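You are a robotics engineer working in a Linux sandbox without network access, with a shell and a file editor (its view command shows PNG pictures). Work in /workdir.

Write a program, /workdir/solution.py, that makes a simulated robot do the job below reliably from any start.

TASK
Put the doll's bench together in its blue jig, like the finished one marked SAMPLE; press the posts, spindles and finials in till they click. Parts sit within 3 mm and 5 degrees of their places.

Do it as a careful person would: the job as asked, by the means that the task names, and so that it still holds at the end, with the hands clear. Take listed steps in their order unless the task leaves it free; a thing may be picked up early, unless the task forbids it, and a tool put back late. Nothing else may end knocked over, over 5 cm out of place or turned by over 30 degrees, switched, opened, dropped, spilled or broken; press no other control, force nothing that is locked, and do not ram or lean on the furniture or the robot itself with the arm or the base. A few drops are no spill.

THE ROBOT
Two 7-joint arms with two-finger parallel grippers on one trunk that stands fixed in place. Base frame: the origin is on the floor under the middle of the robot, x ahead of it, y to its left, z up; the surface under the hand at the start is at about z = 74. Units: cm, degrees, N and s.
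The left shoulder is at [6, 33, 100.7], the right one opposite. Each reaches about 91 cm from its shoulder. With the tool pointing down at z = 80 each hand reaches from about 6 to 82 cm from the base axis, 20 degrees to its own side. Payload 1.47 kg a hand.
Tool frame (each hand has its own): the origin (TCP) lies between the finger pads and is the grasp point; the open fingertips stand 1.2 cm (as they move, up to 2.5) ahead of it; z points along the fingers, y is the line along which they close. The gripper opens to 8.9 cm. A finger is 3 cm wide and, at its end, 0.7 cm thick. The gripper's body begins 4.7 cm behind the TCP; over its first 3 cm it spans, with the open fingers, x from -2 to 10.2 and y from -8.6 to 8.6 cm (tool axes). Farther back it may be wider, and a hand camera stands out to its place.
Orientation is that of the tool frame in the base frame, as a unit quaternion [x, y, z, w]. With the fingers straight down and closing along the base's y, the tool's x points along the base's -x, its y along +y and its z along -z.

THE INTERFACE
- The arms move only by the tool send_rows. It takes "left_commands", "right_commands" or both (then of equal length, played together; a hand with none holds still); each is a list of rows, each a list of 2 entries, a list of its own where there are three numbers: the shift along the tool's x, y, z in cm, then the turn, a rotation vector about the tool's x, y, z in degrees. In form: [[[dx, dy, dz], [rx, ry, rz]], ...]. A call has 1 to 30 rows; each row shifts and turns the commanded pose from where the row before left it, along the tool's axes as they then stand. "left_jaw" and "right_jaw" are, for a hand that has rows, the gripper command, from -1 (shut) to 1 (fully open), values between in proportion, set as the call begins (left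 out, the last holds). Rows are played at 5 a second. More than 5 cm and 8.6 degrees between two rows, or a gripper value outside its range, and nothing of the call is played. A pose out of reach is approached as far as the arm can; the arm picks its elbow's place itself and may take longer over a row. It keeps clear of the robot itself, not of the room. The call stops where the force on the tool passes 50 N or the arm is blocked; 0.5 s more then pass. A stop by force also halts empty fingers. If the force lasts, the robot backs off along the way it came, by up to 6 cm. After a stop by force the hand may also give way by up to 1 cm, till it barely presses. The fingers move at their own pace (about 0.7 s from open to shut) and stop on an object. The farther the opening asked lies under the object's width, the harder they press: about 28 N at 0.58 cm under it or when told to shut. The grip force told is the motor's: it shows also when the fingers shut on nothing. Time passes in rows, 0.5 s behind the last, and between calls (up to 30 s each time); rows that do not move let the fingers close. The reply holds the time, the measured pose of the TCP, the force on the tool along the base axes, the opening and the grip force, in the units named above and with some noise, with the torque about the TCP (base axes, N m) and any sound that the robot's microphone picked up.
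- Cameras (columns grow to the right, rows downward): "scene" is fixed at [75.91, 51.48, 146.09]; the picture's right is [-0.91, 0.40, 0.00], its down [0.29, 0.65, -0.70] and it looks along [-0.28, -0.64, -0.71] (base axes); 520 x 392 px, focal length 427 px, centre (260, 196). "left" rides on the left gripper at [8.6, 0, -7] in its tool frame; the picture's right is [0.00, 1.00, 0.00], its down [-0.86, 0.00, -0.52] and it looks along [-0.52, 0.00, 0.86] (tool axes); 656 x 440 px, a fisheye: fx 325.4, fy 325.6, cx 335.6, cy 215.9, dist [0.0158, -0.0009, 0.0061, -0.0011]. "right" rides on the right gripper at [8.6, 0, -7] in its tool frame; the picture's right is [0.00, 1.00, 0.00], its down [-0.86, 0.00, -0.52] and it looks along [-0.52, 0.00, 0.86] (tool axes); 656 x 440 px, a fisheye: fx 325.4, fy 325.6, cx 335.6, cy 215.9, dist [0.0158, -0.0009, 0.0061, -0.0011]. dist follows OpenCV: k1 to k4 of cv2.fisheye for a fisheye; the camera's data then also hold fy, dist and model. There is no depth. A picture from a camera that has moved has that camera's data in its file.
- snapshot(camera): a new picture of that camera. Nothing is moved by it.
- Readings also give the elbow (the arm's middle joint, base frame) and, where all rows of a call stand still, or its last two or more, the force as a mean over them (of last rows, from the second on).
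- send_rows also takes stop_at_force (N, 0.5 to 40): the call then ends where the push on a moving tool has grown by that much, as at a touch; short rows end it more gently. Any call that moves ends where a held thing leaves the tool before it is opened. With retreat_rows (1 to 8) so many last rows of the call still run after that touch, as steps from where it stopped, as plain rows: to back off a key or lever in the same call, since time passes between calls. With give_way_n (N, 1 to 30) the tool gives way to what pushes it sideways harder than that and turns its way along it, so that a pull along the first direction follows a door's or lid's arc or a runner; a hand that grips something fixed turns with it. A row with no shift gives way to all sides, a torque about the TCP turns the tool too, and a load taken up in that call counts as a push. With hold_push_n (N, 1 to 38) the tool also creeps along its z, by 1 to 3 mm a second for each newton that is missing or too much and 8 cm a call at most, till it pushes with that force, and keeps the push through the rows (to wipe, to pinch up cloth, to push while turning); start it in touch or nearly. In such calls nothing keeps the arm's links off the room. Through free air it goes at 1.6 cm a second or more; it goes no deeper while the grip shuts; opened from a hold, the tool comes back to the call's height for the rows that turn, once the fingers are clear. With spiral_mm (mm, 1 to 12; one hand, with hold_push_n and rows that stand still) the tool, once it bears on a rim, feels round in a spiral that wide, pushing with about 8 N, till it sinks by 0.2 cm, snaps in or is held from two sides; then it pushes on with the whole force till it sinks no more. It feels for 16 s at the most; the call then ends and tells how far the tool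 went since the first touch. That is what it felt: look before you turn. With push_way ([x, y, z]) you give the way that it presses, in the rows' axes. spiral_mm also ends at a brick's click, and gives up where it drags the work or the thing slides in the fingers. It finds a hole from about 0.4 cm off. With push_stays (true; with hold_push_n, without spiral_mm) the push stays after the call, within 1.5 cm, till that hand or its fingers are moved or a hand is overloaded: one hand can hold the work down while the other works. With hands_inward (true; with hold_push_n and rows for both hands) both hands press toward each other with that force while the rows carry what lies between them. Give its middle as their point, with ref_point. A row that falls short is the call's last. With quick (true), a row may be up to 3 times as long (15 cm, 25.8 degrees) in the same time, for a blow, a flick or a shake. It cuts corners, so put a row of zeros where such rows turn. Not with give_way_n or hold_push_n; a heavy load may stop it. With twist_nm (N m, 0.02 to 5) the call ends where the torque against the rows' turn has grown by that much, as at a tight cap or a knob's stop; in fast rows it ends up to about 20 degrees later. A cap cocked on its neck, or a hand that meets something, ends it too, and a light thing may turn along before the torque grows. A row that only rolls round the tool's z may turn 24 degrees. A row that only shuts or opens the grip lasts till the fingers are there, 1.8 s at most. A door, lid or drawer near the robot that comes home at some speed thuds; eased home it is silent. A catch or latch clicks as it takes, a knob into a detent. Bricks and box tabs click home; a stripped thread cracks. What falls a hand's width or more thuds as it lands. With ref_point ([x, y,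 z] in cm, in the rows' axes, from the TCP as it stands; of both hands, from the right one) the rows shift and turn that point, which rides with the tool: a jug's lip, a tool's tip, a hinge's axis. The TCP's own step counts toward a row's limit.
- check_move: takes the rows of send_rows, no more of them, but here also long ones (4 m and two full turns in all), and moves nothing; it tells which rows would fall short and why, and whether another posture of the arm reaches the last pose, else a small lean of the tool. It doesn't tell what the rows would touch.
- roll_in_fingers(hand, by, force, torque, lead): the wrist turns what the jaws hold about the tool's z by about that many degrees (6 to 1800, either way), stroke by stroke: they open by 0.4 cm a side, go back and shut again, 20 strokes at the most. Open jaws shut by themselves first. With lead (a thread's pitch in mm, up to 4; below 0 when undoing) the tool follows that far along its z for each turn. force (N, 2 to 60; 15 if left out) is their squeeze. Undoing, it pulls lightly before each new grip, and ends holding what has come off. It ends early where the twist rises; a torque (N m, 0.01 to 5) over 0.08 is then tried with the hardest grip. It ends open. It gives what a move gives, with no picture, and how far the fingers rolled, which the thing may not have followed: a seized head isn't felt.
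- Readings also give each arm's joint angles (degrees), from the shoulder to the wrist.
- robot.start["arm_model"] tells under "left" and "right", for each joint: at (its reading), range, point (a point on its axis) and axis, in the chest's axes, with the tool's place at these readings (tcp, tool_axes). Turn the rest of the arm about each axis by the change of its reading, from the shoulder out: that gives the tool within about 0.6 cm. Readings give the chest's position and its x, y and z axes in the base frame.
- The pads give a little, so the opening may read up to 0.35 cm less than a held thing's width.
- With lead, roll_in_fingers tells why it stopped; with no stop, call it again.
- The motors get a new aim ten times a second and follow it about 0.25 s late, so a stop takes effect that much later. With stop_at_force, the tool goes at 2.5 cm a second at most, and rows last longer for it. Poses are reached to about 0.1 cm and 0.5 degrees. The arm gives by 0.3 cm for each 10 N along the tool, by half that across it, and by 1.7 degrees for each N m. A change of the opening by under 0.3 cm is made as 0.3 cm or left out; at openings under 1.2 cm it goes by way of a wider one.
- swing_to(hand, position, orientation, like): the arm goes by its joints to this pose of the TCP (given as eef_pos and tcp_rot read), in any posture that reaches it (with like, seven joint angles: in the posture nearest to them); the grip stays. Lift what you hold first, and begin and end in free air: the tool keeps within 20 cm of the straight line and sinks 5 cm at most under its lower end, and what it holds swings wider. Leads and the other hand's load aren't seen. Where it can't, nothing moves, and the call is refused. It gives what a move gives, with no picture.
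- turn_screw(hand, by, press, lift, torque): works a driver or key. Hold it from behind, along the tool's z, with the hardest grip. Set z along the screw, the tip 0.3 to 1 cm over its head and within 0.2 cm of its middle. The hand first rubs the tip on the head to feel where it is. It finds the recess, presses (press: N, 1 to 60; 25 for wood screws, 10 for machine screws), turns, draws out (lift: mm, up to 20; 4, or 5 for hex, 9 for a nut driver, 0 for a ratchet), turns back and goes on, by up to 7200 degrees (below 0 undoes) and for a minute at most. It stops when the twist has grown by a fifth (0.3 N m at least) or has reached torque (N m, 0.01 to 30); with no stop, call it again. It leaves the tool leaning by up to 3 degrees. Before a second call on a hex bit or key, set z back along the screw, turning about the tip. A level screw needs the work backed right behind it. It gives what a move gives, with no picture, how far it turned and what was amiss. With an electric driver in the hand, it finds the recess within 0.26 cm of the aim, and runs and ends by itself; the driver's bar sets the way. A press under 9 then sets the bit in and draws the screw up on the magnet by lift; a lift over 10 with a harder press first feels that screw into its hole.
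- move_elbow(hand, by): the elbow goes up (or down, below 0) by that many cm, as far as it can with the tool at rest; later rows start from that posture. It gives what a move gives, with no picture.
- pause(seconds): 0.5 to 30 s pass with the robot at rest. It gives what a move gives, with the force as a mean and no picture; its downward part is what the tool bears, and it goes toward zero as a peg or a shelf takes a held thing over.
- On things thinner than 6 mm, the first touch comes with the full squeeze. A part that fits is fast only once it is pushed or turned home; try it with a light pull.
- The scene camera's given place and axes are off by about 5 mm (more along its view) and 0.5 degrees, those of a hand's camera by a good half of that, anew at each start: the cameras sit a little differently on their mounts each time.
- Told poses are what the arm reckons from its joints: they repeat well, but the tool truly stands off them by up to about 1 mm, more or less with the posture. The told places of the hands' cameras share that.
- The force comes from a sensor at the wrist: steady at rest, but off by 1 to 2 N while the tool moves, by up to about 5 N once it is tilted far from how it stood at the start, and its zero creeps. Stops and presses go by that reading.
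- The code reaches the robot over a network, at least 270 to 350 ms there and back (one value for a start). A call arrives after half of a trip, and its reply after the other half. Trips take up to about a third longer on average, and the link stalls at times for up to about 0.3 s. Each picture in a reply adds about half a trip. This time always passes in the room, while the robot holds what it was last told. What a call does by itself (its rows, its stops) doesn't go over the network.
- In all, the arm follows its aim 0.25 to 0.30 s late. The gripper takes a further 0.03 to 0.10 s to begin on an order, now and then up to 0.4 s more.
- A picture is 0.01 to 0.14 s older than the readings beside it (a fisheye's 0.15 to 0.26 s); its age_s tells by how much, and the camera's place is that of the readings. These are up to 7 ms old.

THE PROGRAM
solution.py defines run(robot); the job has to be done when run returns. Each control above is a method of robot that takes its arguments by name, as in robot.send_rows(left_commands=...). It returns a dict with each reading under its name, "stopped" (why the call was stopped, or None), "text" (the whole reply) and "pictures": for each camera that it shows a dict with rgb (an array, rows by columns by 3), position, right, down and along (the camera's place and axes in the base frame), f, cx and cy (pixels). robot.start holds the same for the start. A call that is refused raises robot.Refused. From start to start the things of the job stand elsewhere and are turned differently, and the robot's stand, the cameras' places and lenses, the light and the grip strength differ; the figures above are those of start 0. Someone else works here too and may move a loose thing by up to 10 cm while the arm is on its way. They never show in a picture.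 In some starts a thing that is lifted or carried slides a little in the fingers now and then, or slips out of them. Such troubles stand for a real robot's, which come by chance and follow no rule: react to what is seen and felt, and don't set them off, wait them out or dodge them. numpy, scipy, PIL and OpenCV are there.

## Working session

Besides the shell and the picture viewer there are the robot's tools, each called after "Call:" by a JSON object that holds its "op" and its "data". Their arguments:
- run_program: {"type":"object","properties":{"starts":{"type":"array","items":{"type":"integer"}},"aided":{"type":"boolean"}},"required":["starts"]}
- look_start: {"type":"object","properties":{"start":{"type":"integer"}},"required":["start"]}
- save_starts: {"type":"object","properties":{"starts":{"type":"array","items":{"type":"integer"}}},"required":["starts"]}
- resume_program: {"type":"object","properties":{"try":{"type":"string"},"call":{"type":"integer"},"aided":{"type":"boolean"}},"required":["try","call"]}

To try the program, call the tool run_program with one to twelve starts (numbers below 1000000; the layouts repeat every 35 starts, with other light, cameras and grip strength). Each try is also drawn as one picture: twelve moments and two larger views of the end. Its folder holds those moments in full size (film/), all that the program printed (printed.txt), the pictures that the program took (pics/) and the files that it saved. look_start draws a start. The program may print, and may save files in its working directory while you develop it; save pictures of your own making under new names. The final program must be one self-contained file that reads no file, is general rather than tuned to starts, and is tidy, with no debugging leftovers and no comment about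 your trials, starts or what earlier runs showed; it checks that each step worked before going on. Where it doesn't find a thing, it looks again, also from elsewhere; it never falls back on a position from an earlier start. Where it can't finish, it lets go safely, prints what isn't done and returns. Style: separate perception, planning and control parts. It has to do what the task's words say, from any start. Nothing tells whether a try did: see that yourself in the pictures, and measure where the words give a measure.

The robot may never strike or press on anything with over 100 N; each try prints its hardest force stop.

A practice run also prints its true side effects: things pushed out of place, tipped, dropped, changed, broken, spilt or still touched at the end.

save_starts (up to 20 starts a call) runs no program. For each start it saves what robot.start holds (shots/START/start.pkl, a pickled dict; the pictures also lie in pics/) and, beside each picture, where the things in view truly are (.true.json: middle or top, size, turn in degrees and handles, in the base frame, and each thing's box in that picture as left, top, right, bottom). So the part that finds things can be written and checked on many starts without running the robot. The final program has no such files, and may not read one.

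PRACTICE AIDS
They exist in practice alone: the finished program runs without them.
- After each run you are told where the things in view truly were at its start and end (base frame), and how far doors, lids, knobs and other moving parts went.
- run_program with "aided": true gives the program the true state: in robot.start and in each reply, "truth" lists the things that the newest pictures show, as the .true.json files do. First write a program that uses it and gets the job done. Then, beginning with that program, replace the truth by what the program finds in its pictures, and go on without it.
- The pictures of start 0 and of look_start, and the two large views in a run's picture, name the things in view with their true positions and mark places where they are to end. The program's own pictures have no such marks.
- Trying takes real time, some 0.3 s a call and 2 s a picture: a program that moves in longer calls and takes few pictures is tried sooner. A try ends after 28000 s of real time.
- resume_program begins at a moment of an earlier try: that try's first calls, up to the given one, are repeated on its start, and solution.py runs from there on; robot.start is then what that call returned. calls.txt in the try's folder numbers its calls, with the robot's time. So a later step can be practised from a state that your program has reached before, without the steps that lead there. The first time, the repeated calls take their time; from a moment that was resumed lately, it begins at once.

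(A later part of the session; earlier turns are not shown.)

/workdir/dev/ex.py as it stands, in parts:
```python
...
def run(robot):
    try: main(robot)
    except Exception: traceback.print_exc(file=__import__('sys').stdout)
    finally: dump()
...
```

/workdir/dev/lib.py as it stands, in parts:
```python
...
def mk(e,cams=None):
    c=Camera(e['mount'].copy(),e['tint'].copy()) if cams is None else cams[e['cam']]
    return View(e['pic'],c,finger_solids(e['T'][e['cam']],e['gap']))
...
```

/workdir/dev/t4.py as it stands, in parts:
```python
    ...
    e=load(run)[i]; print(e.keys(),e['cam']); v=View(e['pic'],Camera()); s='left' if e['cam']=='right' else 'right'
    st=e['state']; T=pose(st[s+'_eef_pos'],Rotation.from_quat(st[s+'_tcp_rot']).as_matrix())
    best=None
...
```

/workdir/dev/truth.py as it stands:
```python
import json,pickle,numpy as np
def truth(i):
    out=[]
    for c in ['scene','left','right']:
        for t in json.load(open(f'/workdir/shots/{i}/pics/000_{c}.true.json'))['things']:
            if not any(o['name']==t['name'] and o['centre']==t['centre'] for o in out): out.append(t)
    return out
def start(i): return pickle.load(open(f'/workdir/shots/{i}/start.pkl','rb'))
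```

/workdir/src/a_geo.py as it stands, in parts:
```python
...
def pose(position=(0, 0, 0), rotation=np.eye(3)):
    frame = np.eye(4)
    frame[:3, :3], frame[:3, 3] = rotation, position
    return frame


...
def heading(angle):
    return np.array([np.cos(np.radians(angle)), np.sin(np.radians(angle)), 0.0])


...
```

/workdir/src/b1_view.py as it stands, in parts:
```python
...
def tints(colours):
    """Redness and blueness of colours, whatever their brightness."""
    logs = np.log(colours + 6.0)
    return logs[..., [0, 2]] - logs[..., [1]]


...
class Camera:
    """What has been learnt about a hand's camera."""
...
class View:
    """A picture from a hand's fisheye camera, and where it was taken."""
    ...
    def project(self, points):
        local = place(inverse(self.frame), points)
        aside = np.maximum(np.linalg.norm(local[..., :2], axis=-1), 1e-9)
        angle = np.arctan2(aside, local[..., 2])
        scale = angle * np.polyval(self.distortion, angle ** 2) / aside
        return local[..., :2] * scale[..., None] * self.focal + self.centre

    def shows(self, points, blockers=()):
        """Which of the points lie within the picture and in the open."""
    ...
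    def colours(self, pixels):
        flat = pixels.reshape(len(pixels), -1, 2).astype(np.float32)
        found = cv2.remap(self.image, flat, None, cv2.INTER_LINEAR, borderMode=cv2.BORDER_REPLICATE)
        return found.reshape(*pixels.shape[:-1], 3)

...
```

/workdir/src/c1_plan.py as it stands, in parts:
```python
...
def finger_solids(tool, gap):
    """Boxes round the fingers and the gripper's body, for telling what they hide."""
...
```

Call:
{"op": "run_program", "data": {"starts": [15,16,17,10,12,28], "aided": true}}

```text
start 15: the program ran to its end; ended at 140 s after 58 calls; force stops 0; side effects: none; picture: runs/020_start15/film.png
truly, at the start (base frame, cm): blue leg jig middle [62.5, 2.0, 76.7], turned -90.0 degrees; doll bench leg middle [55.0, 34.2, 79.4], turned -90.0 degrees; doll bench leg middle [55.0, 29.8, 79.4], turned -90.0 degrees; doll bench leg middle [55.0, 25.4, 79.4], turned -90.0 degrees; doll bench leg middle [55.0, 21.0, 79.4], turned -90.0 degrees; doll bench seat middle [44.1, 11.3, 75.6], turned -162.0 degrees; crest rail middle [43.3, -3.3, 76.0], turned 164.0 degrees; pale back spindle middle [68.0, -15.5, 79.6], turned -90.0 degrees; pale back spindle middle [68.0, -19.9, 79.6], turned -90.0 degrees; pale back spindle middle [68.0, -24.3, 79.6], turned -90.0 degrees; pale back spindle middle [68.0, -28.7, 79.6], turned -90.0 degrees; pale back spindle middle [68.0, -33.1, 79.6], turned -90.0 degrees; thick back post middle [68.0, 31.0, 79.6], turned -90.0 degrees; thick back post middle [68.0, 25.0, 79.6], turned -90.0 degrees; acorn finial middle [70.7, -38.7, 75.7], turned -116.0 degrees; acorn finial middle [82.9, -8.7, 74.7], turned -98.0 degrees
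truly, at the end (base frame, cm): blue leg jig middle [62.5, 2.0, 76.7], turned -90.0 degrees; doll bench leg middle [55.0, 34.2, 79.4], turned -90.0 degrees; doll bench leg middle [55.0, 29.8, 79.4], turned -90.0 degrees; doll bench leg middle [55.0, 25.4, 79.4], turned -90.0 degrees; doll bench leg middle [55.0, 21.0, 79.4], turned -90.0 degrees; doll bench seat middle [44.1, 11.3, 75.6], turned -162.0 degrees; crest rail middle [43.3, -3.3, 76.0], turned 164.0 degrees; pale back spindle middle [68.0, -15.5, 79.6], turned -90.0 degrees; pale back spindle middle [68.0, -19.9, 79.6], turned -90.0 degrees; pale back spindle middle [68.0, -24.3, 79.6], turned -90.0 degrees; pale back spindle middle [68.0, -28.7, 79.6], turned -90.0 degrees; pale back spindle middle [68.0, -33.1, 79.6], turned -90.0 degrees; thick back post middle [68.0, 31.0, 79.6], turned -90.0 degrees; thick back post middle [68.0, 25.0, 79.6], turned -90.0 degrees; acorn finial middle [70.7, -38.7, 75.7], turned -116.0 degrees; acorn finial middle [82.9, -8.7, 74.7], turned -98.0 degrees
right 5 [62.484  1.993 76.676] yaw -90.15 tilt 0.05 0.94 [ 0.03 -0.14 -0.05] [-0.09 -0.04  0.23]
left 5 [62.489  1.946 76.603] yaw -89.96 tilt 0.06 0.91 [ 0.05  0.32 -0.07] [ 0.15  0.29 -0.4 ]

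start 16: the program ran to its end; ended at 141 s after 57 calls; force stops 0; side effects: none; picture: runs/020_start16/film.png
truly, at the start (base frame, cm): blue leg jig middle [62.5, 2.0, 76.7], turned -90.0 degrees; doll bench leg middle [55.0, 34.2, 79.4], turned -90.0 degrees; doll bench leg middle [55.0, 29.8, 79.4], turned -90.0 degrees; doll bench leg middle [55.0, 25.4, 79.4], turned -90.0 degrees; doll bench leg middle [55.0, 21.0, 79.4], turned -90.0 degrees; doll bench seat middle [46.9, 24.9, 75.7], turned 89.0 degrees; crest rail middle [84.1, -7.6, 74.8], turned 80.0 degrees; pale back spindle middle [68.0, -15.5, 79.6], turned -90.0 degrees; pale back spindle middle [68.0, -19.9, 79.6], turned -90.0 degrees; pale back spindle middle [68.0, -24.3, 79.6], turned -90.0 degrees; pale back spindle middle [68.0, -28.7, 79.6], turned -90.0 degrees; pale back spindle middle [68.0, -33.1, 79.6], turned -90.0 degrees; thick back post middle [68.0, 31.0, 79.6], turned -90.0 degrees; thick back post middle [68.0, 25.0, 79.6], turned -90.0 degrees; acorn finial middle [63.0, -34.5, 75.7], turned -22.0 degrees; acorn finial middle [44.7, -6.0, 74.7], turned -112.0 degrees
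truly, at the end (base frame, cm): blue leg jig middle [62.5, 2.0, 76.7], turned -90.0 degrees; doll bench leg middle [55.0, 34.2, 79.4], turned -90.0 degrees; doll bench leg middle [55.0, 29.8, 79.4], turned -90.0 degrees; doll bench leg middle [55.0, 25.4, 79.4], turned -90.0 degrees; doll bench leg middle [55.0, 21.0, 79.4], turned -90.0 degrees; doll bench seat middle [46.9, 24.9, 75.7], turned 89.0 degrees; crest rail middle [84.1, -7.6, 74.8], turned 80.0 degrees; pale back spindle middle [68.0, -15.5, 79.6], turned -90.0 degrees; pale back spindle middle [68.0, -19.9, 79.6], turned -90.0 degrees; pale back spindle middle [68.0, -24.3, 79.6], turned -90.0 degrees; pale back spindle middle [68.0, -28.7, 79.6], turned -90.0 degrees; pale back spindle middle [68.0, -33.1, 79.6], turned -90.0 degrees; thick back post middle [68.0, 31.0, 79.6], turned -90.0 degrees; thick back post middle [68.0, 25.0, 79.6], turned -90.0 degrees; acorn finial middle [63.0, -34.5, 75.7], turned -22.0 degrees; acorn finial middle [44.7, -6.0, 74.7], turned -112.0 degrees
right 5 [62.509  1.923 76.702] yaw -90.22 tilt 0.06 0.95 [-0.21 -0.17 -0.38] [ 0.31 -0.02  0.02]
left 5 [62.605  1.962 76.688] yaw -90.01 tilt 0.17 0.9 [ 0.22 -0.15  0.49] [ 0.03 -0.11 -0.01]

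start 17: the program ran to its end; ended at 141 s after 57 calls; force stops 0; side effects: none; picture: runs/020_start17/film.png
truly, at the start (base frame, cm): blue leg jig middle [72.5, 4.7, 76.7], turned -74.0 degrees; doll bench leg middle [60.0, 39.2, 79.4], turned -90.0 degrees; doll bench leg middle [60.0, 34.8, 79.4], turned -90.0 degrees; doll bench leg middle [60.0, 30.4, 79.4], turned -90.0 degrees; doll bench leg middle [60.0, 26.0, 79.4], turned -90.0 degrees; doll bench seat middle [50.6, 16.2, 75.5], turned 103.0 degrees; crest rail middle [66.1, 35.2, 76.3], turned -91.0 degrees; pale back spindle middle [73.0, -10.5, 79.6], turned -90.0 degrees; pale back spindle middle [73.0, -14.9, 79.6], turned -90.0 degrees; pale back spindle middle [73.0, -19.3, 79.6], turned -90.0 degrees; pale back spindle middle [73.0, -23.7, 79.6], turned -90.0 degrees; pale back spindle middle [73.0, -28.1, 79.6], turned -90.0 degrees; thick back post middle [73.0, 36.0, 79.6], turned -90.0 degrees; thick back post middle [73.0, 30.0, 79.6], turned -90.0 degrees; acorn finial middle [65.5, -31.5, 75.7], turned 113.0 degrees; acorn finial middle [66.5, -22.2, 75.7], turned 104.0 degrees
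truly, at the end (base frame, cm): blue leg jig middle [72.5, 4.7, 76.7], turned -74.0 degrees; doll bench leg middle [60.0, 39.2, 79.4], turned -90.0 degrees; doll bench leg middle [60.0, 34.8, 79.4], turned -90.0 degrees; doll bench leg middle [60.0, 30.4, 79.4], turned -90.0 degrees; doll bench leg middle [60.0, 26.0, 79.4], turned -90.0 degrees; doll bench seat middle [50.6, 16.2, 75.5], turned 103.0 degrees; crest rail middle [66.1, 35.2, 76.3], turned -91.0 degrees; pale back spindle middle [73.0, -10.5, 79.6], turned -90.0 degrees; pale back spindle middle [73.0, -14.9, 79.6], turned -90.0 degrees; pale back spindle middle [73.0, -19.3, 79.6], turned -90.0 degrees; pale back spindle middle [73.0, -23.7, 79.6], turned -90.0 degrees; pale back spindle middle [73.0, -28.1, 79.6], turned -90.0 degrees; thick back post middle [73.0, 36.0, 79.6], turned -90.0 degrees; thick back post middle [73.0, 30.0, 79.6], turned -90.0 degrees; acorn finial middle [65.5, -31.5, 75.7], turned 113.0 degrees; acorn finial middle [66.5, -22.2, 75.7], turned 104.0 degrees
right 5 [72.505  4.695 76.663] yaw -74.06 tilt 0.10 0.95 [-0.08 -0.02  0.25] [-0.12 -0.05 -0.02]
left 5 [72.501  4.626 76.664] yaw -74.04 tilt 0.06 0.99 [ 0.24 -0.14 -0.42] [-0.11 -0.08 -0.1 ]

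start 10: the program ran to its end; ended at 135 s after 56 calls; force stops 0; side effects: none; picture: runs/020_start10/film.png
truly, at the start (base frame, cm): blue leg jig middle [68.1, -6.3, 76.7], turned -5.0 degrees; doll bench leg middle [55.0, 29.2, 79.4], turned -90.0 degrees; doll bench leg middle [55.0, 24.8, 79.4], turned -90.0 degrees; doll bench leg middle [55.0, 20.4, 79.4], turned -90.0 degrees; doll bench leg middle [55.0, 16.0, 79.4], turned -90.0 degrees; doll bench seat middle [44.1, 12.0, 75.5], turned -71.0 degrees; crest rail middle [49.8, -25.7, 76.3], turned -85.0 degrees; pale back spindle middle [68.0, -20.5, 79.6], turned -90.0 degrees; pale back spindle middle [68.0, -24.9, 79.6], turned -90.0 degrees; pale back spindle middle [68.0, -29.3, 79.6], turned -90.0 degrees; pale back spindle middle [68.0, -33.7, 79.6], turned -90.0 degrees; pale back spindle middle [68.0, -38.1, 79.6], turned -90.0 degrees; thick back post middle [68.0, 26.0, 79.6], turned -90.0 degrees; thick back post middle [68.0, 20.0, 79.6], turned -90.0 degrees; acorn finial middle [72.4, -49.2, 74.7], turned 38.0 degrees; acorn finial middle [63.0, -19.1, 75.7], turned 73.0 degrees
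truly, at the end (base frame, cm): blue leg jig middle [68.1, -6.3, 76.7], turned -5.0 degrees; doll bench leg middle [55.0, 29.2, 79.4], turned -90.0 degrees; doll bench leg middle [55.0, 24.8, 79.4], turned -90.0 degrees; doll bench leg middle [55.0, 20.4, 79.4], turned -90.0 degrees; doll bench leg middle [55.0, 16.0, 79.4], turned -90.0 degrees; doll bench seat middle [44.1, 12.0, 75.5], turned -71.0 degrees; crest rail middle [49.8, -25.7, 76.3], turned -85.0 degrees; pale back spindle middle [68.0, -20.5, 79.6], turned -90.0 degrees; pale back spindle middle [68.0, -24.9, 79.6], turned -90.0 degrees; pale back spindle middle [68.0, -29.3, 79.6], turned -90.0 degrees; pale back spindle middle [68.0, -33.7, 79.6], turned -90.0 degrees; pale back spindle middle [68.0, -38.1, 79.6], turned -90.0 degrees; thick back post middle [68.0, 26.0, 79.6], turned -90.0 degrees; thick back post middle [68.0, 20.0, 79.6], turned -90.0 degrees; acorn finial middle [72.4, -49.2, 74.7], turned 38.0 degrees; acorn finial middle [63.0, -19.1, 75.7], turned 73.0 degrees
right 5 [67.985 -6.44  77.026] yaw -5.09 tilt 0.45 0.55 [ 0.2   0.17 -0.21] [-0.09 -0.06 -0.05]
left 5 [67.985 -6.44  77.026] yaw -5.09 tilt 0.45 0.0 [0. 0. 0.] [0. 0. 0.]

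start 12: the program ran to its end; ended at 151 s after 55 calls; force stops 0; side effects: none; picture: runs/020_start12/film.png
truly, at the start (base frame, cm): blue leg jig middle [67.5, -8.0, 76.7], turned -90.0 degrees; doll bench leg middle [60.0, 24.2, 79.4], turned -90.0 degrees; doll bench leg middle [60.0, 19.8, 79.4], turned -90.0 degrees; doll bench leg middle [60.0, 15.4, 79.4], turned -90.0 degrees; doll bench leg middle [60.0, 11.0, 79.4], turned -90.0 degrees; doll bench seat middle [47.7, -16.6, 75.5], turned 9.0 degrees; crest rail middle [88.4, -7.9, 75.3], turned -98.0 degrees; pale back spindle middle [73.0, -25.5, 79.6], turned -90.0 degrees; pale back spindle middle [73.0, -29.9, 79.6], turned -90.0 degrees; pale back spindle middle [73.0, -34.3, 79.6], turned -90.0 degrees; pale back spindle middle [73.0, -38.7, 79.6], turned -90.0 degrees; pale back spindle middle [73.0, -43.1, 79.6], turned -90.0 degrees; thick back post middle [73.0, 21.0, 79.6], turned -90.0 degrees; thick back post middle [73.0, 15.0, 79.6], turned -90.0 degrees; acorn finial middle [66.1, -22.7, 75.7], turned 80.0 degrees; acorn finial middle [56.9, -34.8, 75.7], turned -84.0 degrees
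truly, at the end (base frame, cm): blue leg jig middle [67.5, -8.0, 76.7], turned -90.0 degrees; doll bench leg middle [60.0, 15.4, 79.4], turned -90.0 degrees; doll bench leg middle [60.0, 11.0, 79.4], turned -90.0 degrees; doll bench seat middle [47.7, -16.6, 75.5], turned 9.0 degrees; crest rail middle [88.4, -7.9, 75.3], turned -98.0 degrees; pale back spindle middle [73.0, -25.5, 79.6], turned -90.0 degrees; pale back spindle middle [73.0, -29.9, 79.6], turned -90.0 degrees; pale back spindle middle [73.0, -34.3, 79.6], turned -90.0 degrees; pale back spindle middle [73.0, -38.7, 79.6], turned -90.0 degrees; pale back spindle middle [73.0, -43.1, 79.6], turned -90.0 degrees; thick back post middle [73.0, 15.0, 79.6], turned -90.0 degrees; acorn finial middle [66.1, -22.7, 75.7], turned 80.0 degrees; acorn finial middle [56.9, -34.8, 75.7], turned -84.0 degrees
right 5 [67.474 -8.004 76.703] yaw -90.09 tilt 0.08 1.0 [ 0.07 -0.07  0.28] [-0.12 -0.1  -0.18]
left 5 [67.579 -7.96  76.709] yaw -89.91 tilt 0.09 0.99 [0.02 0.07 0.08] [0.26 0.06 0.27]

start 28: the program ran to its end; ended at 141 s after 55 calls; force stops 0; side effects: none; picture: runs/020_start28/film.png
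truly, at the start (base frame, cm): blue leg jig middle [62.5, 7.0, 76.7], turned -90.0 degrees; doll bench leg middle [55.0, 39.2, 79.4], turned -90.0 degrees; doll bench leg middle [55.0, 34.8, 79.4], turned -90.0 degrees; doll bench leg middle [55.0, 30.4, 79.4], turned -90.0 degrees; doll bench leg middle [55.0, 26.0, 79.4], turned -90.0 degrees; doll bench seat middle [46.6, 5.6, 75.6], turned -91.0 degrees; crest rail middle [81.0, -14.6, 76.2], turned -65.0 degrees; pale back spindle middle [68.0, -10.5, 79.6], turned -90.0 degrees; pale back spindle middle [68.0, -14.9, 79.6], turned -90.0 degrees; pale back spindle middle [68.0, -19.3, 79.6], turned -90.0 degrees; pale back spindle middle [68.0, -23.7, 79.6], turned -90.0 degrees; pale back spindle middle [68.0, -28.1, 79.6], turned -90.0 degrees; thick back post middle [68.0, 36.0, 79.6], turned -90.0 degrees; thick back post middle [68.0, 30.0, 79.6], turned -90.0 degrees; acorn finial middle [53.4, -10.4, 75.7], turned -118.0 degrees; acorn finial middle [48.2, -8.2, 75.7], turned -170.0 degrees
truly, at the end (base frame, cm): blue leg jig middle [62.5, 7.0, 76.7], turned -90.0 degrees; doll bench leg middle [55.0, 39.2, 79.4], turned -90.0 degrees; doll bench leg middle [55.0, 34.8, 79.4], turned -90.0 degrees; doll bench leg middle [55.0, 30.4, 79.4], turned -90.0 degrees; doll bench leg middle [55.0, 26.0, 79.4], turned -90.0 degrees; doll bench seat middle [46.6, 5.6, 75.6], turned -91.0 degrees; crest rail middle [81.0, -14.6, 76.2], turned -65.0 degrees; pale back spindle middle [68.0, -10.5, 79.6], turned -90.0 degrees; pale back spindle middle [68.0, -14.9, 79.6], turned -90.0 degrees; pale back spindle middle [68.0, -19.3, 79.6], turned -90.0 degrees; pale back spindle middle [68.0, -23.7, 79.6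], turned -90.0 degrees; pale back spindle middle [68.0, -28.1, 79.6], turned -90.0 degrees; thick back post middle [68.0, 36.0, 79.6], turned -90.0 degrees; thick back post middle [68.0, 30.0, 79.6], turned -90.0 degrees; acorn finial middle [53.4, -10.4, 75.7], turned -118.0 degrees; acorn finial middle [48.2, -8.2, 75.7], turned -170.0 degrees
right 5 [62.475  6.973 76.678] yaw -90.10 tilt 0.04 0.96 [ 0.06 -0.04 -0.42] [0.03 0.19 0.25]
left 5 [62.515  6.99  76.689] yaw -89.92 tilt 0.04 0.95 [-0.44  0.05  0.02] [ 0.12  0.23 -0.13]
```

```bash
cd /workdir && cat > dev/show.py <<'E'
import sys,pickle,cv2,glob,numpy as np
def load(run):
    d=sorted(glob.glob(f'/workdir/runs/{int(run):03d}_*'))[0] if str(run).isdigit() else '/workdir/runs/%03d_start%s'%(int(run.split('_')[0]),run.split('_')[1])
    return pickle.load(open(d+'/log.pkl','rb'))
def mont(ims,cols,path='/workdir/view/m.png'):
    h=max(i.shape[0] for i in ims); w=max(i.shape[1] for i in ims)
    ims=[cv2.copyMakeBorder(i,0,h-i.shape[0],0,w-i.shape[1],0) for i in ims]
    while len(ims)%cols: ims.append(ims[0]*0)
    cv2.imwrite(path,np.vstack([np.hstack(ims[r:r+cols]) for r in range(0,len(ims),cols)]))
if __name__=='__main__':
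    L=load(sys.argv[1]); idx=eval(sys.argv[2]); cols=int(sys.argv[3]); sc=float(sys.argv[4])
    crop=eval(sys.argv[5]) if len(sys.argv)>5 else None
    ims=[]
    for i in idx:
        im=L[i]['pic']['rgb'][...,::-1]
        if crop: im=im[crop[1]:crop[3],crop[0]:crop[2]]
        im=cv2.resize(im,None,fx=sc,fy=sc,interpolation=cv2.INTER_CUBIC if sc>=1 else cv2.INTER_AREA)
        cv2.putText(im,f"{i} {L[i]['tag']}",(5,18),0,0.6,(0,0,255),2)
        ims.append(im)
    mont(ims,cols)
E
python3 dev/show.py 20_10 "[1,2,3,4,5,6,7,8,9,10,11,12,13,15,18,20]" 4 0.55
```

```text
(no output)
```

View /workdir/view/m.png

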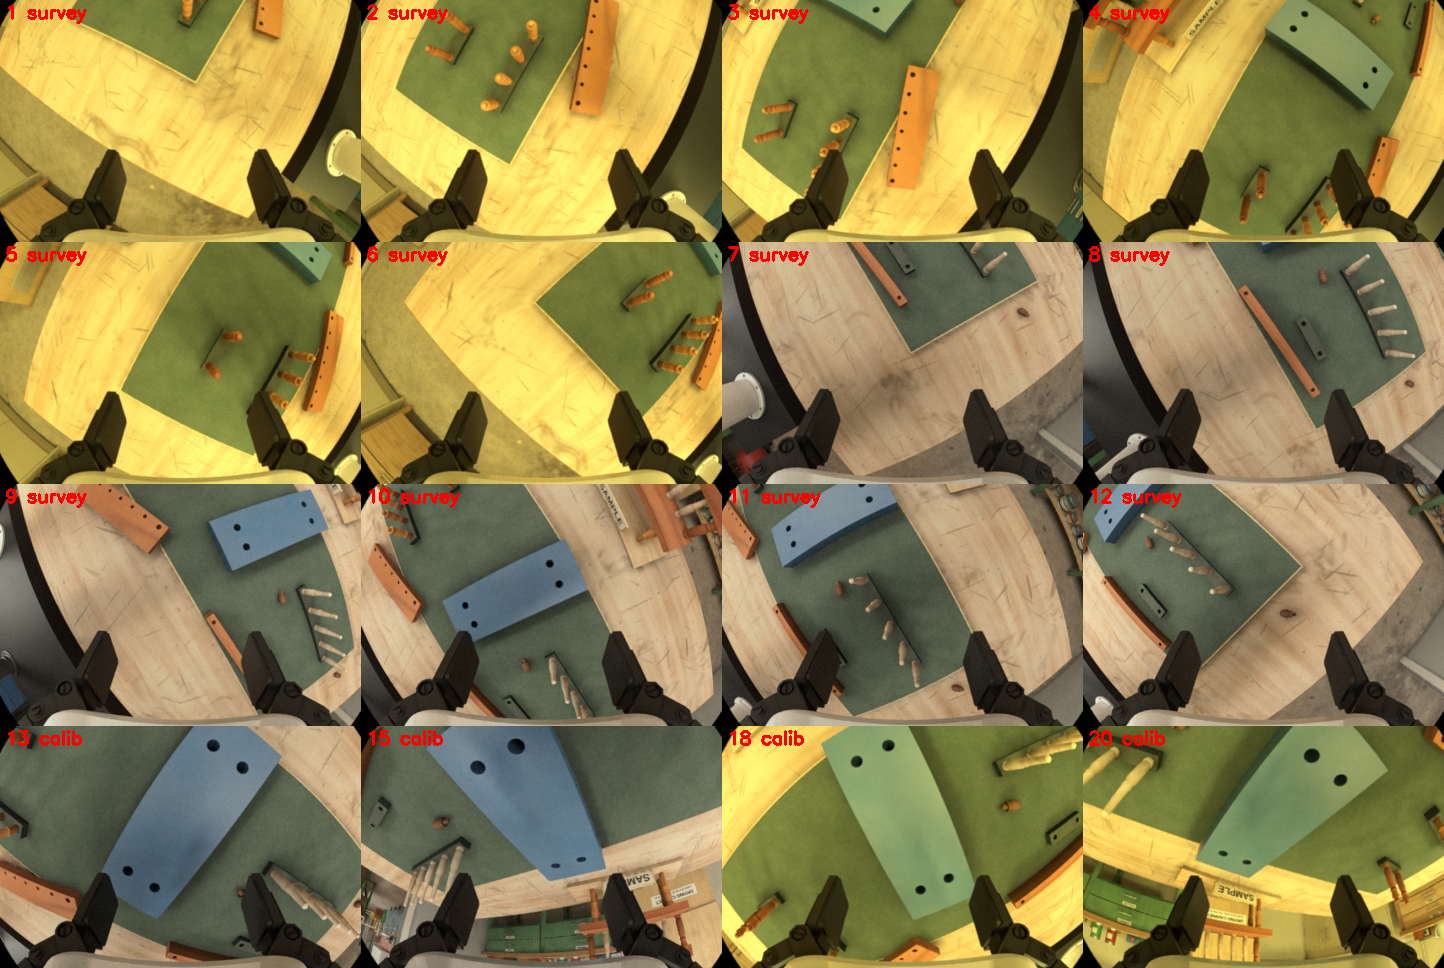

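```bash
cd /workdir/dev && cat > t9.py <<'E'
from lib import *
def samples(T):
    S={}
    def add(k,p): S.setdefault(k,[]).append(np.atleast_2d(p))
    for t in T:
        c=np.array(t['centre']); n=t['name']; d=heading(t['yaw'])
        if 'jig' in n:
            add('jig',c+1.7*Z+np.linspace(-6,6,9)[:,None]*d); 
        elif 'seat' in n: add('seat',c+0.8*Z+np.linspace(-6,6,9)[:,None]*d)
        elif 'rail' in n: add('rail',c+0.8*Z+np.linspace(-6,6,9)[:,None]*d)
        elif 'finial' in n: add('fin',c)
        elif t['size'][2]>8: add(n.split()[-1][:4],c+np.linspace(-1.5,1,5)[:,None]*Z)
    l=np.mean([t['centre'] for t in T if 'bench leg' in t['name']],0)
    add('mat',[[x,y,75] for x in np.arange(l[0]-5,l[0]+22,2) for y in np.arange(l[1]-60,l[1]+10,3)])
    add('tab',[[x,y,74] for x in np.arange(32,l[0]-10,2) for y in np.arange(-45,45,3)])
    add('rack',[[l[0],y,76.3] for y in np.arange(l[1]-52,l[1]-50,0.5)])
    return {k:np.vstack(v) for k,v in S.items()}
def report(V,S,tag):
    C={}
    for k,p in S.items():
        c=[v.colours(v.project(p[v.shows(p)])) for v in V if v.shows(p).any()]
        if c: C[k]=np.vstack(c)
    m=np.median(tints(C['mat']),0); g=np.median(C['mat'],0)
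    print(tag,'mat',g.round(),m.round(2),' '.join('%s(%.2f %.2f %.1f)'%(k,*(np.median(tints(C[k]),0)-m),np.log(np.median(C[k][:,1])/g[1])) for k in ('tab','jig','seat','leg','post','spin','fin','rack') if k in C))
if __name__=='__main__':
  for s in (15,16,17,10,12,28):
    L=load('20_%d'%s); S=samples(L[0]['truth'])
    for cam in ('left','right'): report([mk(e) for e in L[1:13] if e['cam']==cam],S,'%d %s'%(s,cam[0]))
  for s in range(0,35,2):
    st=start(s); S=samples(truth(s))
    for cam in ('left','right'):
        F=pose(st[cam+'_eef_pos'],Rotation.from_quat(st[cam+'_tcp_rot']).as_matrix())
        try: report([View(st['pictures'][cam],Camera(),finger_solids(F,8.9))],S,'s%d %s'%(s,cam[0]))
        except KeyError: pass
E
python3 t9.py
```

```text
15 l mat [112. 129. 111.] [-0.14 -0.14] tab(0.25 -0.04 0.5) jig(-0.08 0.30 0.3) seat(0.51 -0.24 0.2) leg(0.52 -0.41 -0.1) post(0.60 -0.29 -0.2) spin(0.24 -0.05 0.2) fin(0.42 -0.14 -0.2) rack(0.07 0.02 -0.0)
15 r mat [123. 143. 125.] [-0.14 -0.12] tab(0.23 -0.03 0.5) jig(-0.08 0.30 0.3) seat(0.51 -0.24 0.1) leg(0.51 -0.41 -0.3) spin(0.26 -0.07 0.2) fin(0.41 -0.12 -0.2) rack(0.08 0.02 -0.1)
16 l mat [111. 113.  93.] [-0.03 -0.18] tab(0.20 -0.03 0.5) jig(-0.09 0.30 0.3) seat(0.47 -0.22 0.2) leg(0.52 -0.41 -0.2) post(0.60 -0.29 -0.3) spin(0.21 -0.01 0.3) fin(0.41 -0.13 -0.6) rack(0.06 0.02 -0.1)
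16 r mat [130. 138. 117.] [-0.06 -0.16] tab(0.16 -0.01 0.5) jig(-0.07 0.30 0.3) seat(0.48 -0.21 0.1) leg(0.50 -0.40 -0.3) spin(0.23 -0.04 0.2) fin(0.40 -0.12 -0.3) rack(0.07 0.03 -0.0)
17 l mat [113. 123. 103.] [-0.1  -0.16] tab(0.22 -0.03 0.5) jig(-0.06 0.29 0.4) seat(0.48 -0.22 0.3) leg(0.54 -0.41 -0.2) post(0.60 -0.28 -0.4) spin(0.22 -0.01 0.2) rack(0.07 0.02 -0.0)
17 r mat [140. 148. 123.] [-0.06 -0.18] tab(0.11 -0.01 0.5) jig(-0.05 0.29 0.3) seat(0.38 -0.22 0.2) leg(0.50 -0.43 -0.4) spin(0.24 -0.05 0.2) fin(0.40 -0.11 -0.2) rack(0.07 0.03 -0.1)
10 l mat [111. 117.  53.] [-0.06 -0.73] tab(0.24 -0.02 0.5) jig(-0.02 0.29 0.3) seat(0.53 -0.26 0.1) leg(0.53 -0.45 -0.2) post(0.62 -0.35 -0.4) fin(0.41 -0.09 -0.2) rack(0.07 0.01 -0.1)
10 r mat [89. 98. 78.] [-0.09 -0.21] tab(0.24 -0.03 0.5) jig(-0.11 0.31 0.3) seat(0.52 -0.24 0.2) leg(0.54 -0.43 -0.2) spin(0.26 -0.08 0.1) fin(0.43 -0.14 -0.3) rack(0.08 0.02 -0.1)
12 l mat [115. 128. 109.] [-0.12 -0.15] tab(0.21 -0.03 0.5) jig(-0.01 0.25 0.4) seat(0.42 -0.20 0.4) leg(0.53 -0.40 -0.2) post(0.59 -0.24 -0.3)
12 r mat [121. 139. 123.] [-0.14 -0.12] tab(0.21 -0.02 0.5) jig(-0.07 0.30 0.2) seat(0.43 -0.18 0.3) leg(0.54 -0.43 -0.2) spin(0.23 -0.01 0.3) fin(0.40 -0.13 -0.3) rack(0.07 0.02 -0.1)
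28 l mat [115. 127. 115.] [-0.1  -0.09] tab(0.24 -0.04 0.5) jig(-0.09 0.30 0.3) seat(0.53 -0.26 0.1) leg(0.53 -0.41 -0.2) post(0.62 -0.30 -0.4) spin(0.29 -0.12 -0.0) fin(0.40 -0.10 -0.2) rack(0.08 0.03 -0.1)
28 r mat [110. 128. 122.] [-0.15 -0.05] tab(0.24 -0.05 0.5) jig(-0.07 0.28 0.4) seat(0.53 -0.27 0.2) leg(0.50 -0.35 -0.1) spin(0.27 -0.09 0.2) fin(0.41 -0.11 -0.2) rack(0.08 0.02 -0.0)
s0 l mat [115. 126. 112.] [-0.11 -0.11] tab(0.25 -0.04 0.5) jig(-0.11 0.31 0.2) seat(0.50 -0.23 0.2) leg(0.52 -0.40 -0.2) post(0.60 -0.27 -0.4) spin(0.20 -0.04 0.2) fin(0.40 -0.10 -0.3) rack(0.07 0.02 0.0)
s0 r mat [111. 122. 106.] [-0.1  -0.13] tab(0.26 -0.04 0.4) jig(-0.13 0.32 0.2) seat(0.51 -0.25 0.2) leg(0.51 -0.35 -0.3) post(0.44 -0.16 -0.4) spin(0.22 -0.03 0.2) fin(0.38 -0.11 -0.3) rack(0.07 0.02 0.0)
s2 l mat [105. 119. 109.] [-0.11 -0.07] tab(0.21 -0.03 0.5) jig(-0.13 0.32 0.2) seat(0.49 -0.23 0.2) leg(0.51 -0.41 -0.1) post(0.59 -0.27 -0.3) spin(0.23 -0.04 0.4) fin(0.36 -0.10 -0.1) rack(0.05 0.02 -0.1)
s2 r mat [141. 154. 128.] [-0.08 -0.17] tab(0.13 -0.03 0.5) spin(0.21 -0.04 0.2) fin(0.36 -0.11 -0.3) rack(0.08 0.02 -0.1)
s4 l mat [128. 134. 109.] [-0.05 -0.19] tab(0.16 -0.01 0.5) jig(-0.12 0.33 0.2) seat(0.40 -0.18 0.2) leg(0.49 -0.40 -0.2) post(0.59 -0.29 -0.5) fin(0.30 -0.07 -0.2)
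s4 r mat [131. 146. 124.] [-0.1  -0.16] tab(0.11 0.01 0.5) jig(-0.10 0.30 0.2) seat(0.40 -0.18 0.2) fin(0.35 -0.11 -0.3) rack(0.07 0.02 -0.1)
s6 l mat [114. 130. 116.] [-0.13 -0.11] tab(0.20 -0.02 0.5) jig(-0.12 0.32 0.2) seat(0.48 -0.21 0.2) leg(0.50 -0.36 -0.1) post(0.57 -0.26 -0.3) spin(0.24 -0.04 0.3) fin(0.40 -0.10 -0.7) rack(0.07 0.02 -0.0)
s6 r mat [122. 138. 119.] [-0.11 -0.14] tab(0.20 -0.03 0.5) jig(-0.10 0.31 0.2) spin(0.21 -0.03 0.3) fin(0.39 -0.11 -0.2) rack(0.07 0.01 -0.1)
s8 l mat [103. 111.  95.] [-0.08 -0.15] tab(0.25 -0.04 0.4) jig(-0.11 0.31 0.2) seat(0.52 -0.25 0.1) leg(0.53 -0.35 -0.2) post(0.61 -0.29 -0.4) spin(0.22 -0.05 0.3) fin(0.35 -0.09 -0.7)
s8 r mat [111. 119. 102.] [-0.06 -0.14] tab(0.24 -0.04 0.5) jig(-0.13 0.32 0.2) seat(0.52 -0.26 0.2) leg(0.19 -0.09 -0.1) post(0.20 -0.05 -0.1) spin(0.21 -0.06 0.2) fin(0.40 -0.13 -0.0) rack(0.05 0.02 -0.1)
s10 l mat [118. 124.  56.] [-0.06 -0.73] tab(0.24 -0.02 0.5) jig(-0.15 0.36 0.2) seat(0.51 -0.25 0.2) leg(0.50 -0.41 -0.0) post(0.57 -0.29 -0.2) spin(0.19 0.03 0.4) fin(0.38 -0.15 -0.1) rack(0.06 0.01 -0.1)
s10 r mat [ 99. 107.  85.] [-0.09 -0.21] tab(0.24 -0.04 0.5) jig(-0.15 0.33 0.2) seat(0.51 -0.24 0.3) leg(0.52 -0.42 -0.1) post(0.57 -0.26 -0.2) spin(0.19 0.00 0.5) fin(0.31 -0.03 -0.6) rack(0.07 0.01 -0.0)
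s12 l mat [100. 113.  96.] [-0.12 -0.14] tab(0.26 -0.04 0.5) jig(-0.13 0.30 0.3) leg(0.47 -0.31 0.0) post(0.57 -0.20 -0.2) fin(-0.16 0.34 -0.1)
s12 r mat [130. 149. 132.] [-0.13 -0.11] tab(0.15 -0.02 0.5) jig(-0.13 0.32 0.2) seat(0.41 -0.19 0.3) post(0.51 -0.23 -0.2) spin(0.23 -0.02 0.3) fin(0.35 -0.07 -0.4) rack(0.06 0.00 -0.1)
s14 l mat [116. 126. 105.] [-0.08 -0.16] tab(0.20 -0.02 0.5) jig(-0.13 0.33 0.2) seat(0.46 -0.22 0.2) leg(0.49 -0.40 0.0) post(0.59 -0.28 -0.3) spin(0.23 -0.03 0.4) fin(0.40 -0.12 -0.3) rack(0.07 0.02 -0.1)
s14 r mat [126. 130. 107.] [-0.04 -0.18] tab(0.19 -0.02 0.5) seat(0.46 -0.21 0.2) spin(0.24 -0.04 0.3) fin(0.38 -0.09 -0.1) rack(0.06 0.02 -0.1)
s16 l mat [122. 125. 103.] [-0.03 -0.18] tab(0.19 -0.02 0.5) jig(-0.11 0.32 0.2) seat(0.43 -0.19 0.2) leg(0.49 -0.40 -0.0) post(0.57 -0.27 -0.3) spin(0.21 -0.02 0.4) fin(0.40 -0.15 -0.8) rack(0.07 0.03 -0.1)
s16 r mat [139. 148. 125.] [-0.05 -0.16] tab(0.09 -0.01 0.5) spin(0.18 -0.01 0.3) fin(0.40 -0.12 -0.7) rack(0.08 0.03 -0.0)
s18 l mat [128. 143. 119.] [-0.11 -0.16] tab(0.20 -0.04 0.5) jig(-0.14 0.32 0.2) seat(0.48 -0.24 0.2) leg(0.53 -0.39 -0.2) post(0.56 -0.24 -0.4) spin(0.23 -0.05 0.2) fin(0.40 -0.11 -0.2) rack(0.07 0.03 -0.0)
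s18 r mat [122. 139. 121.] [-0.13 -0.11] tab(0.24 -0.04 0.5) jig(-0.14 0.32 0.2) seat(0.51 -0.24 0.2) leg(0.42 -0.27 -0.2) post(0.40 -0.15 -0.3) spin(0.20 -0.05 0.2) fin(0.42 -0.12 -0.2) rack(0.07 0.03 -0.0)
s20 l mat [144. 152. 123.] [-0.06 -0.2 ] tab(0.08 -0.01 0.5) jig(-0.13 0.32 0.2) seat(0.36 -0.19 0.2) leg(0.51 -0.40 -0.3) post(0.58 -0.28 -0.5) spin(0.21 -0.05 0.1) fin(0.41 -0.13 -0.4) rack(0.07 0.02 -0.1)
s20 r mat [132. 141. 113.] [-0.07 -0.2 ] tab(0.16 -0.01 0.5) jig(-0.13 0.32 0.2) seat(0.44 -0.20 0.2) leg(0.44 -0.30 -0.2) post(0.47 -0.19 -0.3) spin(0.15 -0.03 0.1) fin(0.40 -0.12 -0.3) rack(0.07 0.02 -0.1)
s22 l mat [136. 142. 124.] [-0.05 -0.12] tab(0.16 -0.03 0.5) jig(-0.12 0.32 0.2) seat(0.49 -0.24 0.1) leg(0.51 -0.41 -0.2) post(0.60 -0.29 -0.5) spin(0.22 -0.04 0.3) fin(0.25 -0.07 0.1) rack(0.06 0.02 -0.1)
s22 r mat [111. 121. 106.] [-0.08 -0.1 ] tab(0.20 -0.03 0.5) jig(-0.12 0.32 0.2) seat(0.50 -0.23 0.1) leg(0.50 -0.39 -0.4) post(0.58 -0.28 -0.5) spin(0.23 -0.06 0.1) fin(0.38 -0.11 -0.3) rack(0.07 0.02 -0.0)
s24 l mat [114. 132. 122.] [-0.14 -0.07] tab(0.23 -0.04 0.5) jig(-0.12 0.31 0.2) seat(0.53 -0.25 0.1) leg(0.50 -0.34 -0.1) post(0.57 -0.21 -0.4) spin(0.22 -0.02 0.2) fin(0.36 -0.10 -0.5) rack(0.07 0.02 -0.1)
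s24 r mat [116. 129. 112.] [-0.1  -0.13] tab(0.24 -0.04 0.4) jig(-0.13 0.32 0.3) seat(0.53 -0.26 0.0) leg(0.51 -0.38 -0.1) post(0.58 -0.25 -0.4) spin(0.23 -0.02 0.3) fin(0.39 -0.12 -0.2) rack(0.06 0.03 -0.1)
s26 l mat [120. 124. 104.] [-0.04 -0.16] tab(0.20 -0.03 0.5) jig(-0.13 0.33 0.2) seat(0.50 -0.25 0.1) leg(0.46 -0.36 0.1) post(0.52 -0.22 -0.1) spin(0.16 -0.03 0.2) fin(0.38 -0.10 -0.6) rack(0.07 0.02 -0.1)
s26 r mat [120. 127. 106.] [-0.06 -0.17] tab(0.20 -0.03 0.5) jig(-0.14 0.33 0.2) seat(0.50 -0.25 0.2) leg(0.50 -0.40 -0.1) post(0.55 -0.25 -0.3) spin(0.19 -0.01 0.4) fin(0.40 -0.13 -0.2) rack(0.06 0.02 -0.1)
s28 l mat [117. 128. 115.] [-0.1  -0.09] tab(0.23 -0.04 0.5) jig(-0.13 0.32 0.2) seat(0.51 -0.24 0.2) leg(0.51 -0.40 -0.2) post(0.58 -0.27 -0.3) spin(0.23 -0.05 0.3) fin(0.41 -0.12 -0.3) rack(0.06 0.02 -0.1)
s28 r mat [116. 135. 128.] [-0.15 -0.06] tab(0.24 -0.04 0.5) spin(0.22 -0.04 0.2) rack(0.07 0.03 -0.1)
s30 l mat [126. 136. 116.] [-0.08 -0.14] tab(0.18 -0.04 0.5) jig(-0.14 0.32 0.2) seat(0.52 -0.26 0.1) leg(0.51 -0.40 -0.2) post(0.58 -0.25 -0.4) spin(0.25 -0.05 0.3) fin(0.41 -0.10 -0.2) rack(0.06 0.03 -0.1)
s30 r mat [105. 115.  99.] [-0.1  -0.13] tab(0.23 -0.04 0.5) jig(-0.12 0.31 0.2) seat(0.52 -0.24 0.1) leg(0.50 -0.36 -0.3) post(0.57 -0.26 -0.5) spin(0.22 -0.04 0.3) fin(0.41 -0.11 -0.4) rack(0.07 0.02 -0.1)
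s32 l mat [128. 136. 112.] [-0.06 -0.17] tab(0.18 -0.02 0.5) jig(-0.12 0.32 0.2) seat(0.51 -0.25 0.0) leg(0.48 -0.36 -0.1) post(0.57 -0.24 -0.3) spin(0.21 -0.02 0.3) fin(0.42 -0.14 -0.5) rack(0.06 0.02 -0.1)
s32 r mat [149. 155. 130.] [-0.05 -0.15] tab(0.05 -0.02 0.5) jig(-0.12 0.32 0.2) seat(0.49 -0.24 0.0) leg(0.49 -0.37 -0.2) post(0.55 -0.24 -0.4) spin(0.18 -0.02 0.1) fin(0.40 -0.12 -0.2) rack(0.07 0.02 -0.1)
s34 l mat [126. 139. 118.] [-0.1  -0.14] tab(0.21 -0.03 0.5) jig(-0.11 0.32 0.2) seat(0.50 -0.24 0.1) leg(0.50 -0.40 -0.2) post(0.59 -0.28 -0.5) spin(0.21 -0.02 0.3) fin(0.41 -0.12 -0.5) rack(0.07 0.02 -0.1)
s34 r mat [147. 160. 137.] [-0.09 -0.13] tab(0.09 -0.00 0.5) jig(-0.12 0.32 0.2) seat(0.46 -0.24 0.1) leg(0.49 -0.38 -0.2) post(0.56 -0.25 -0.4) spin(0.21 -0.02 0.3) fin(0.41 -0.13 -0.3) rack(0.07 0.02 -0.0)
```

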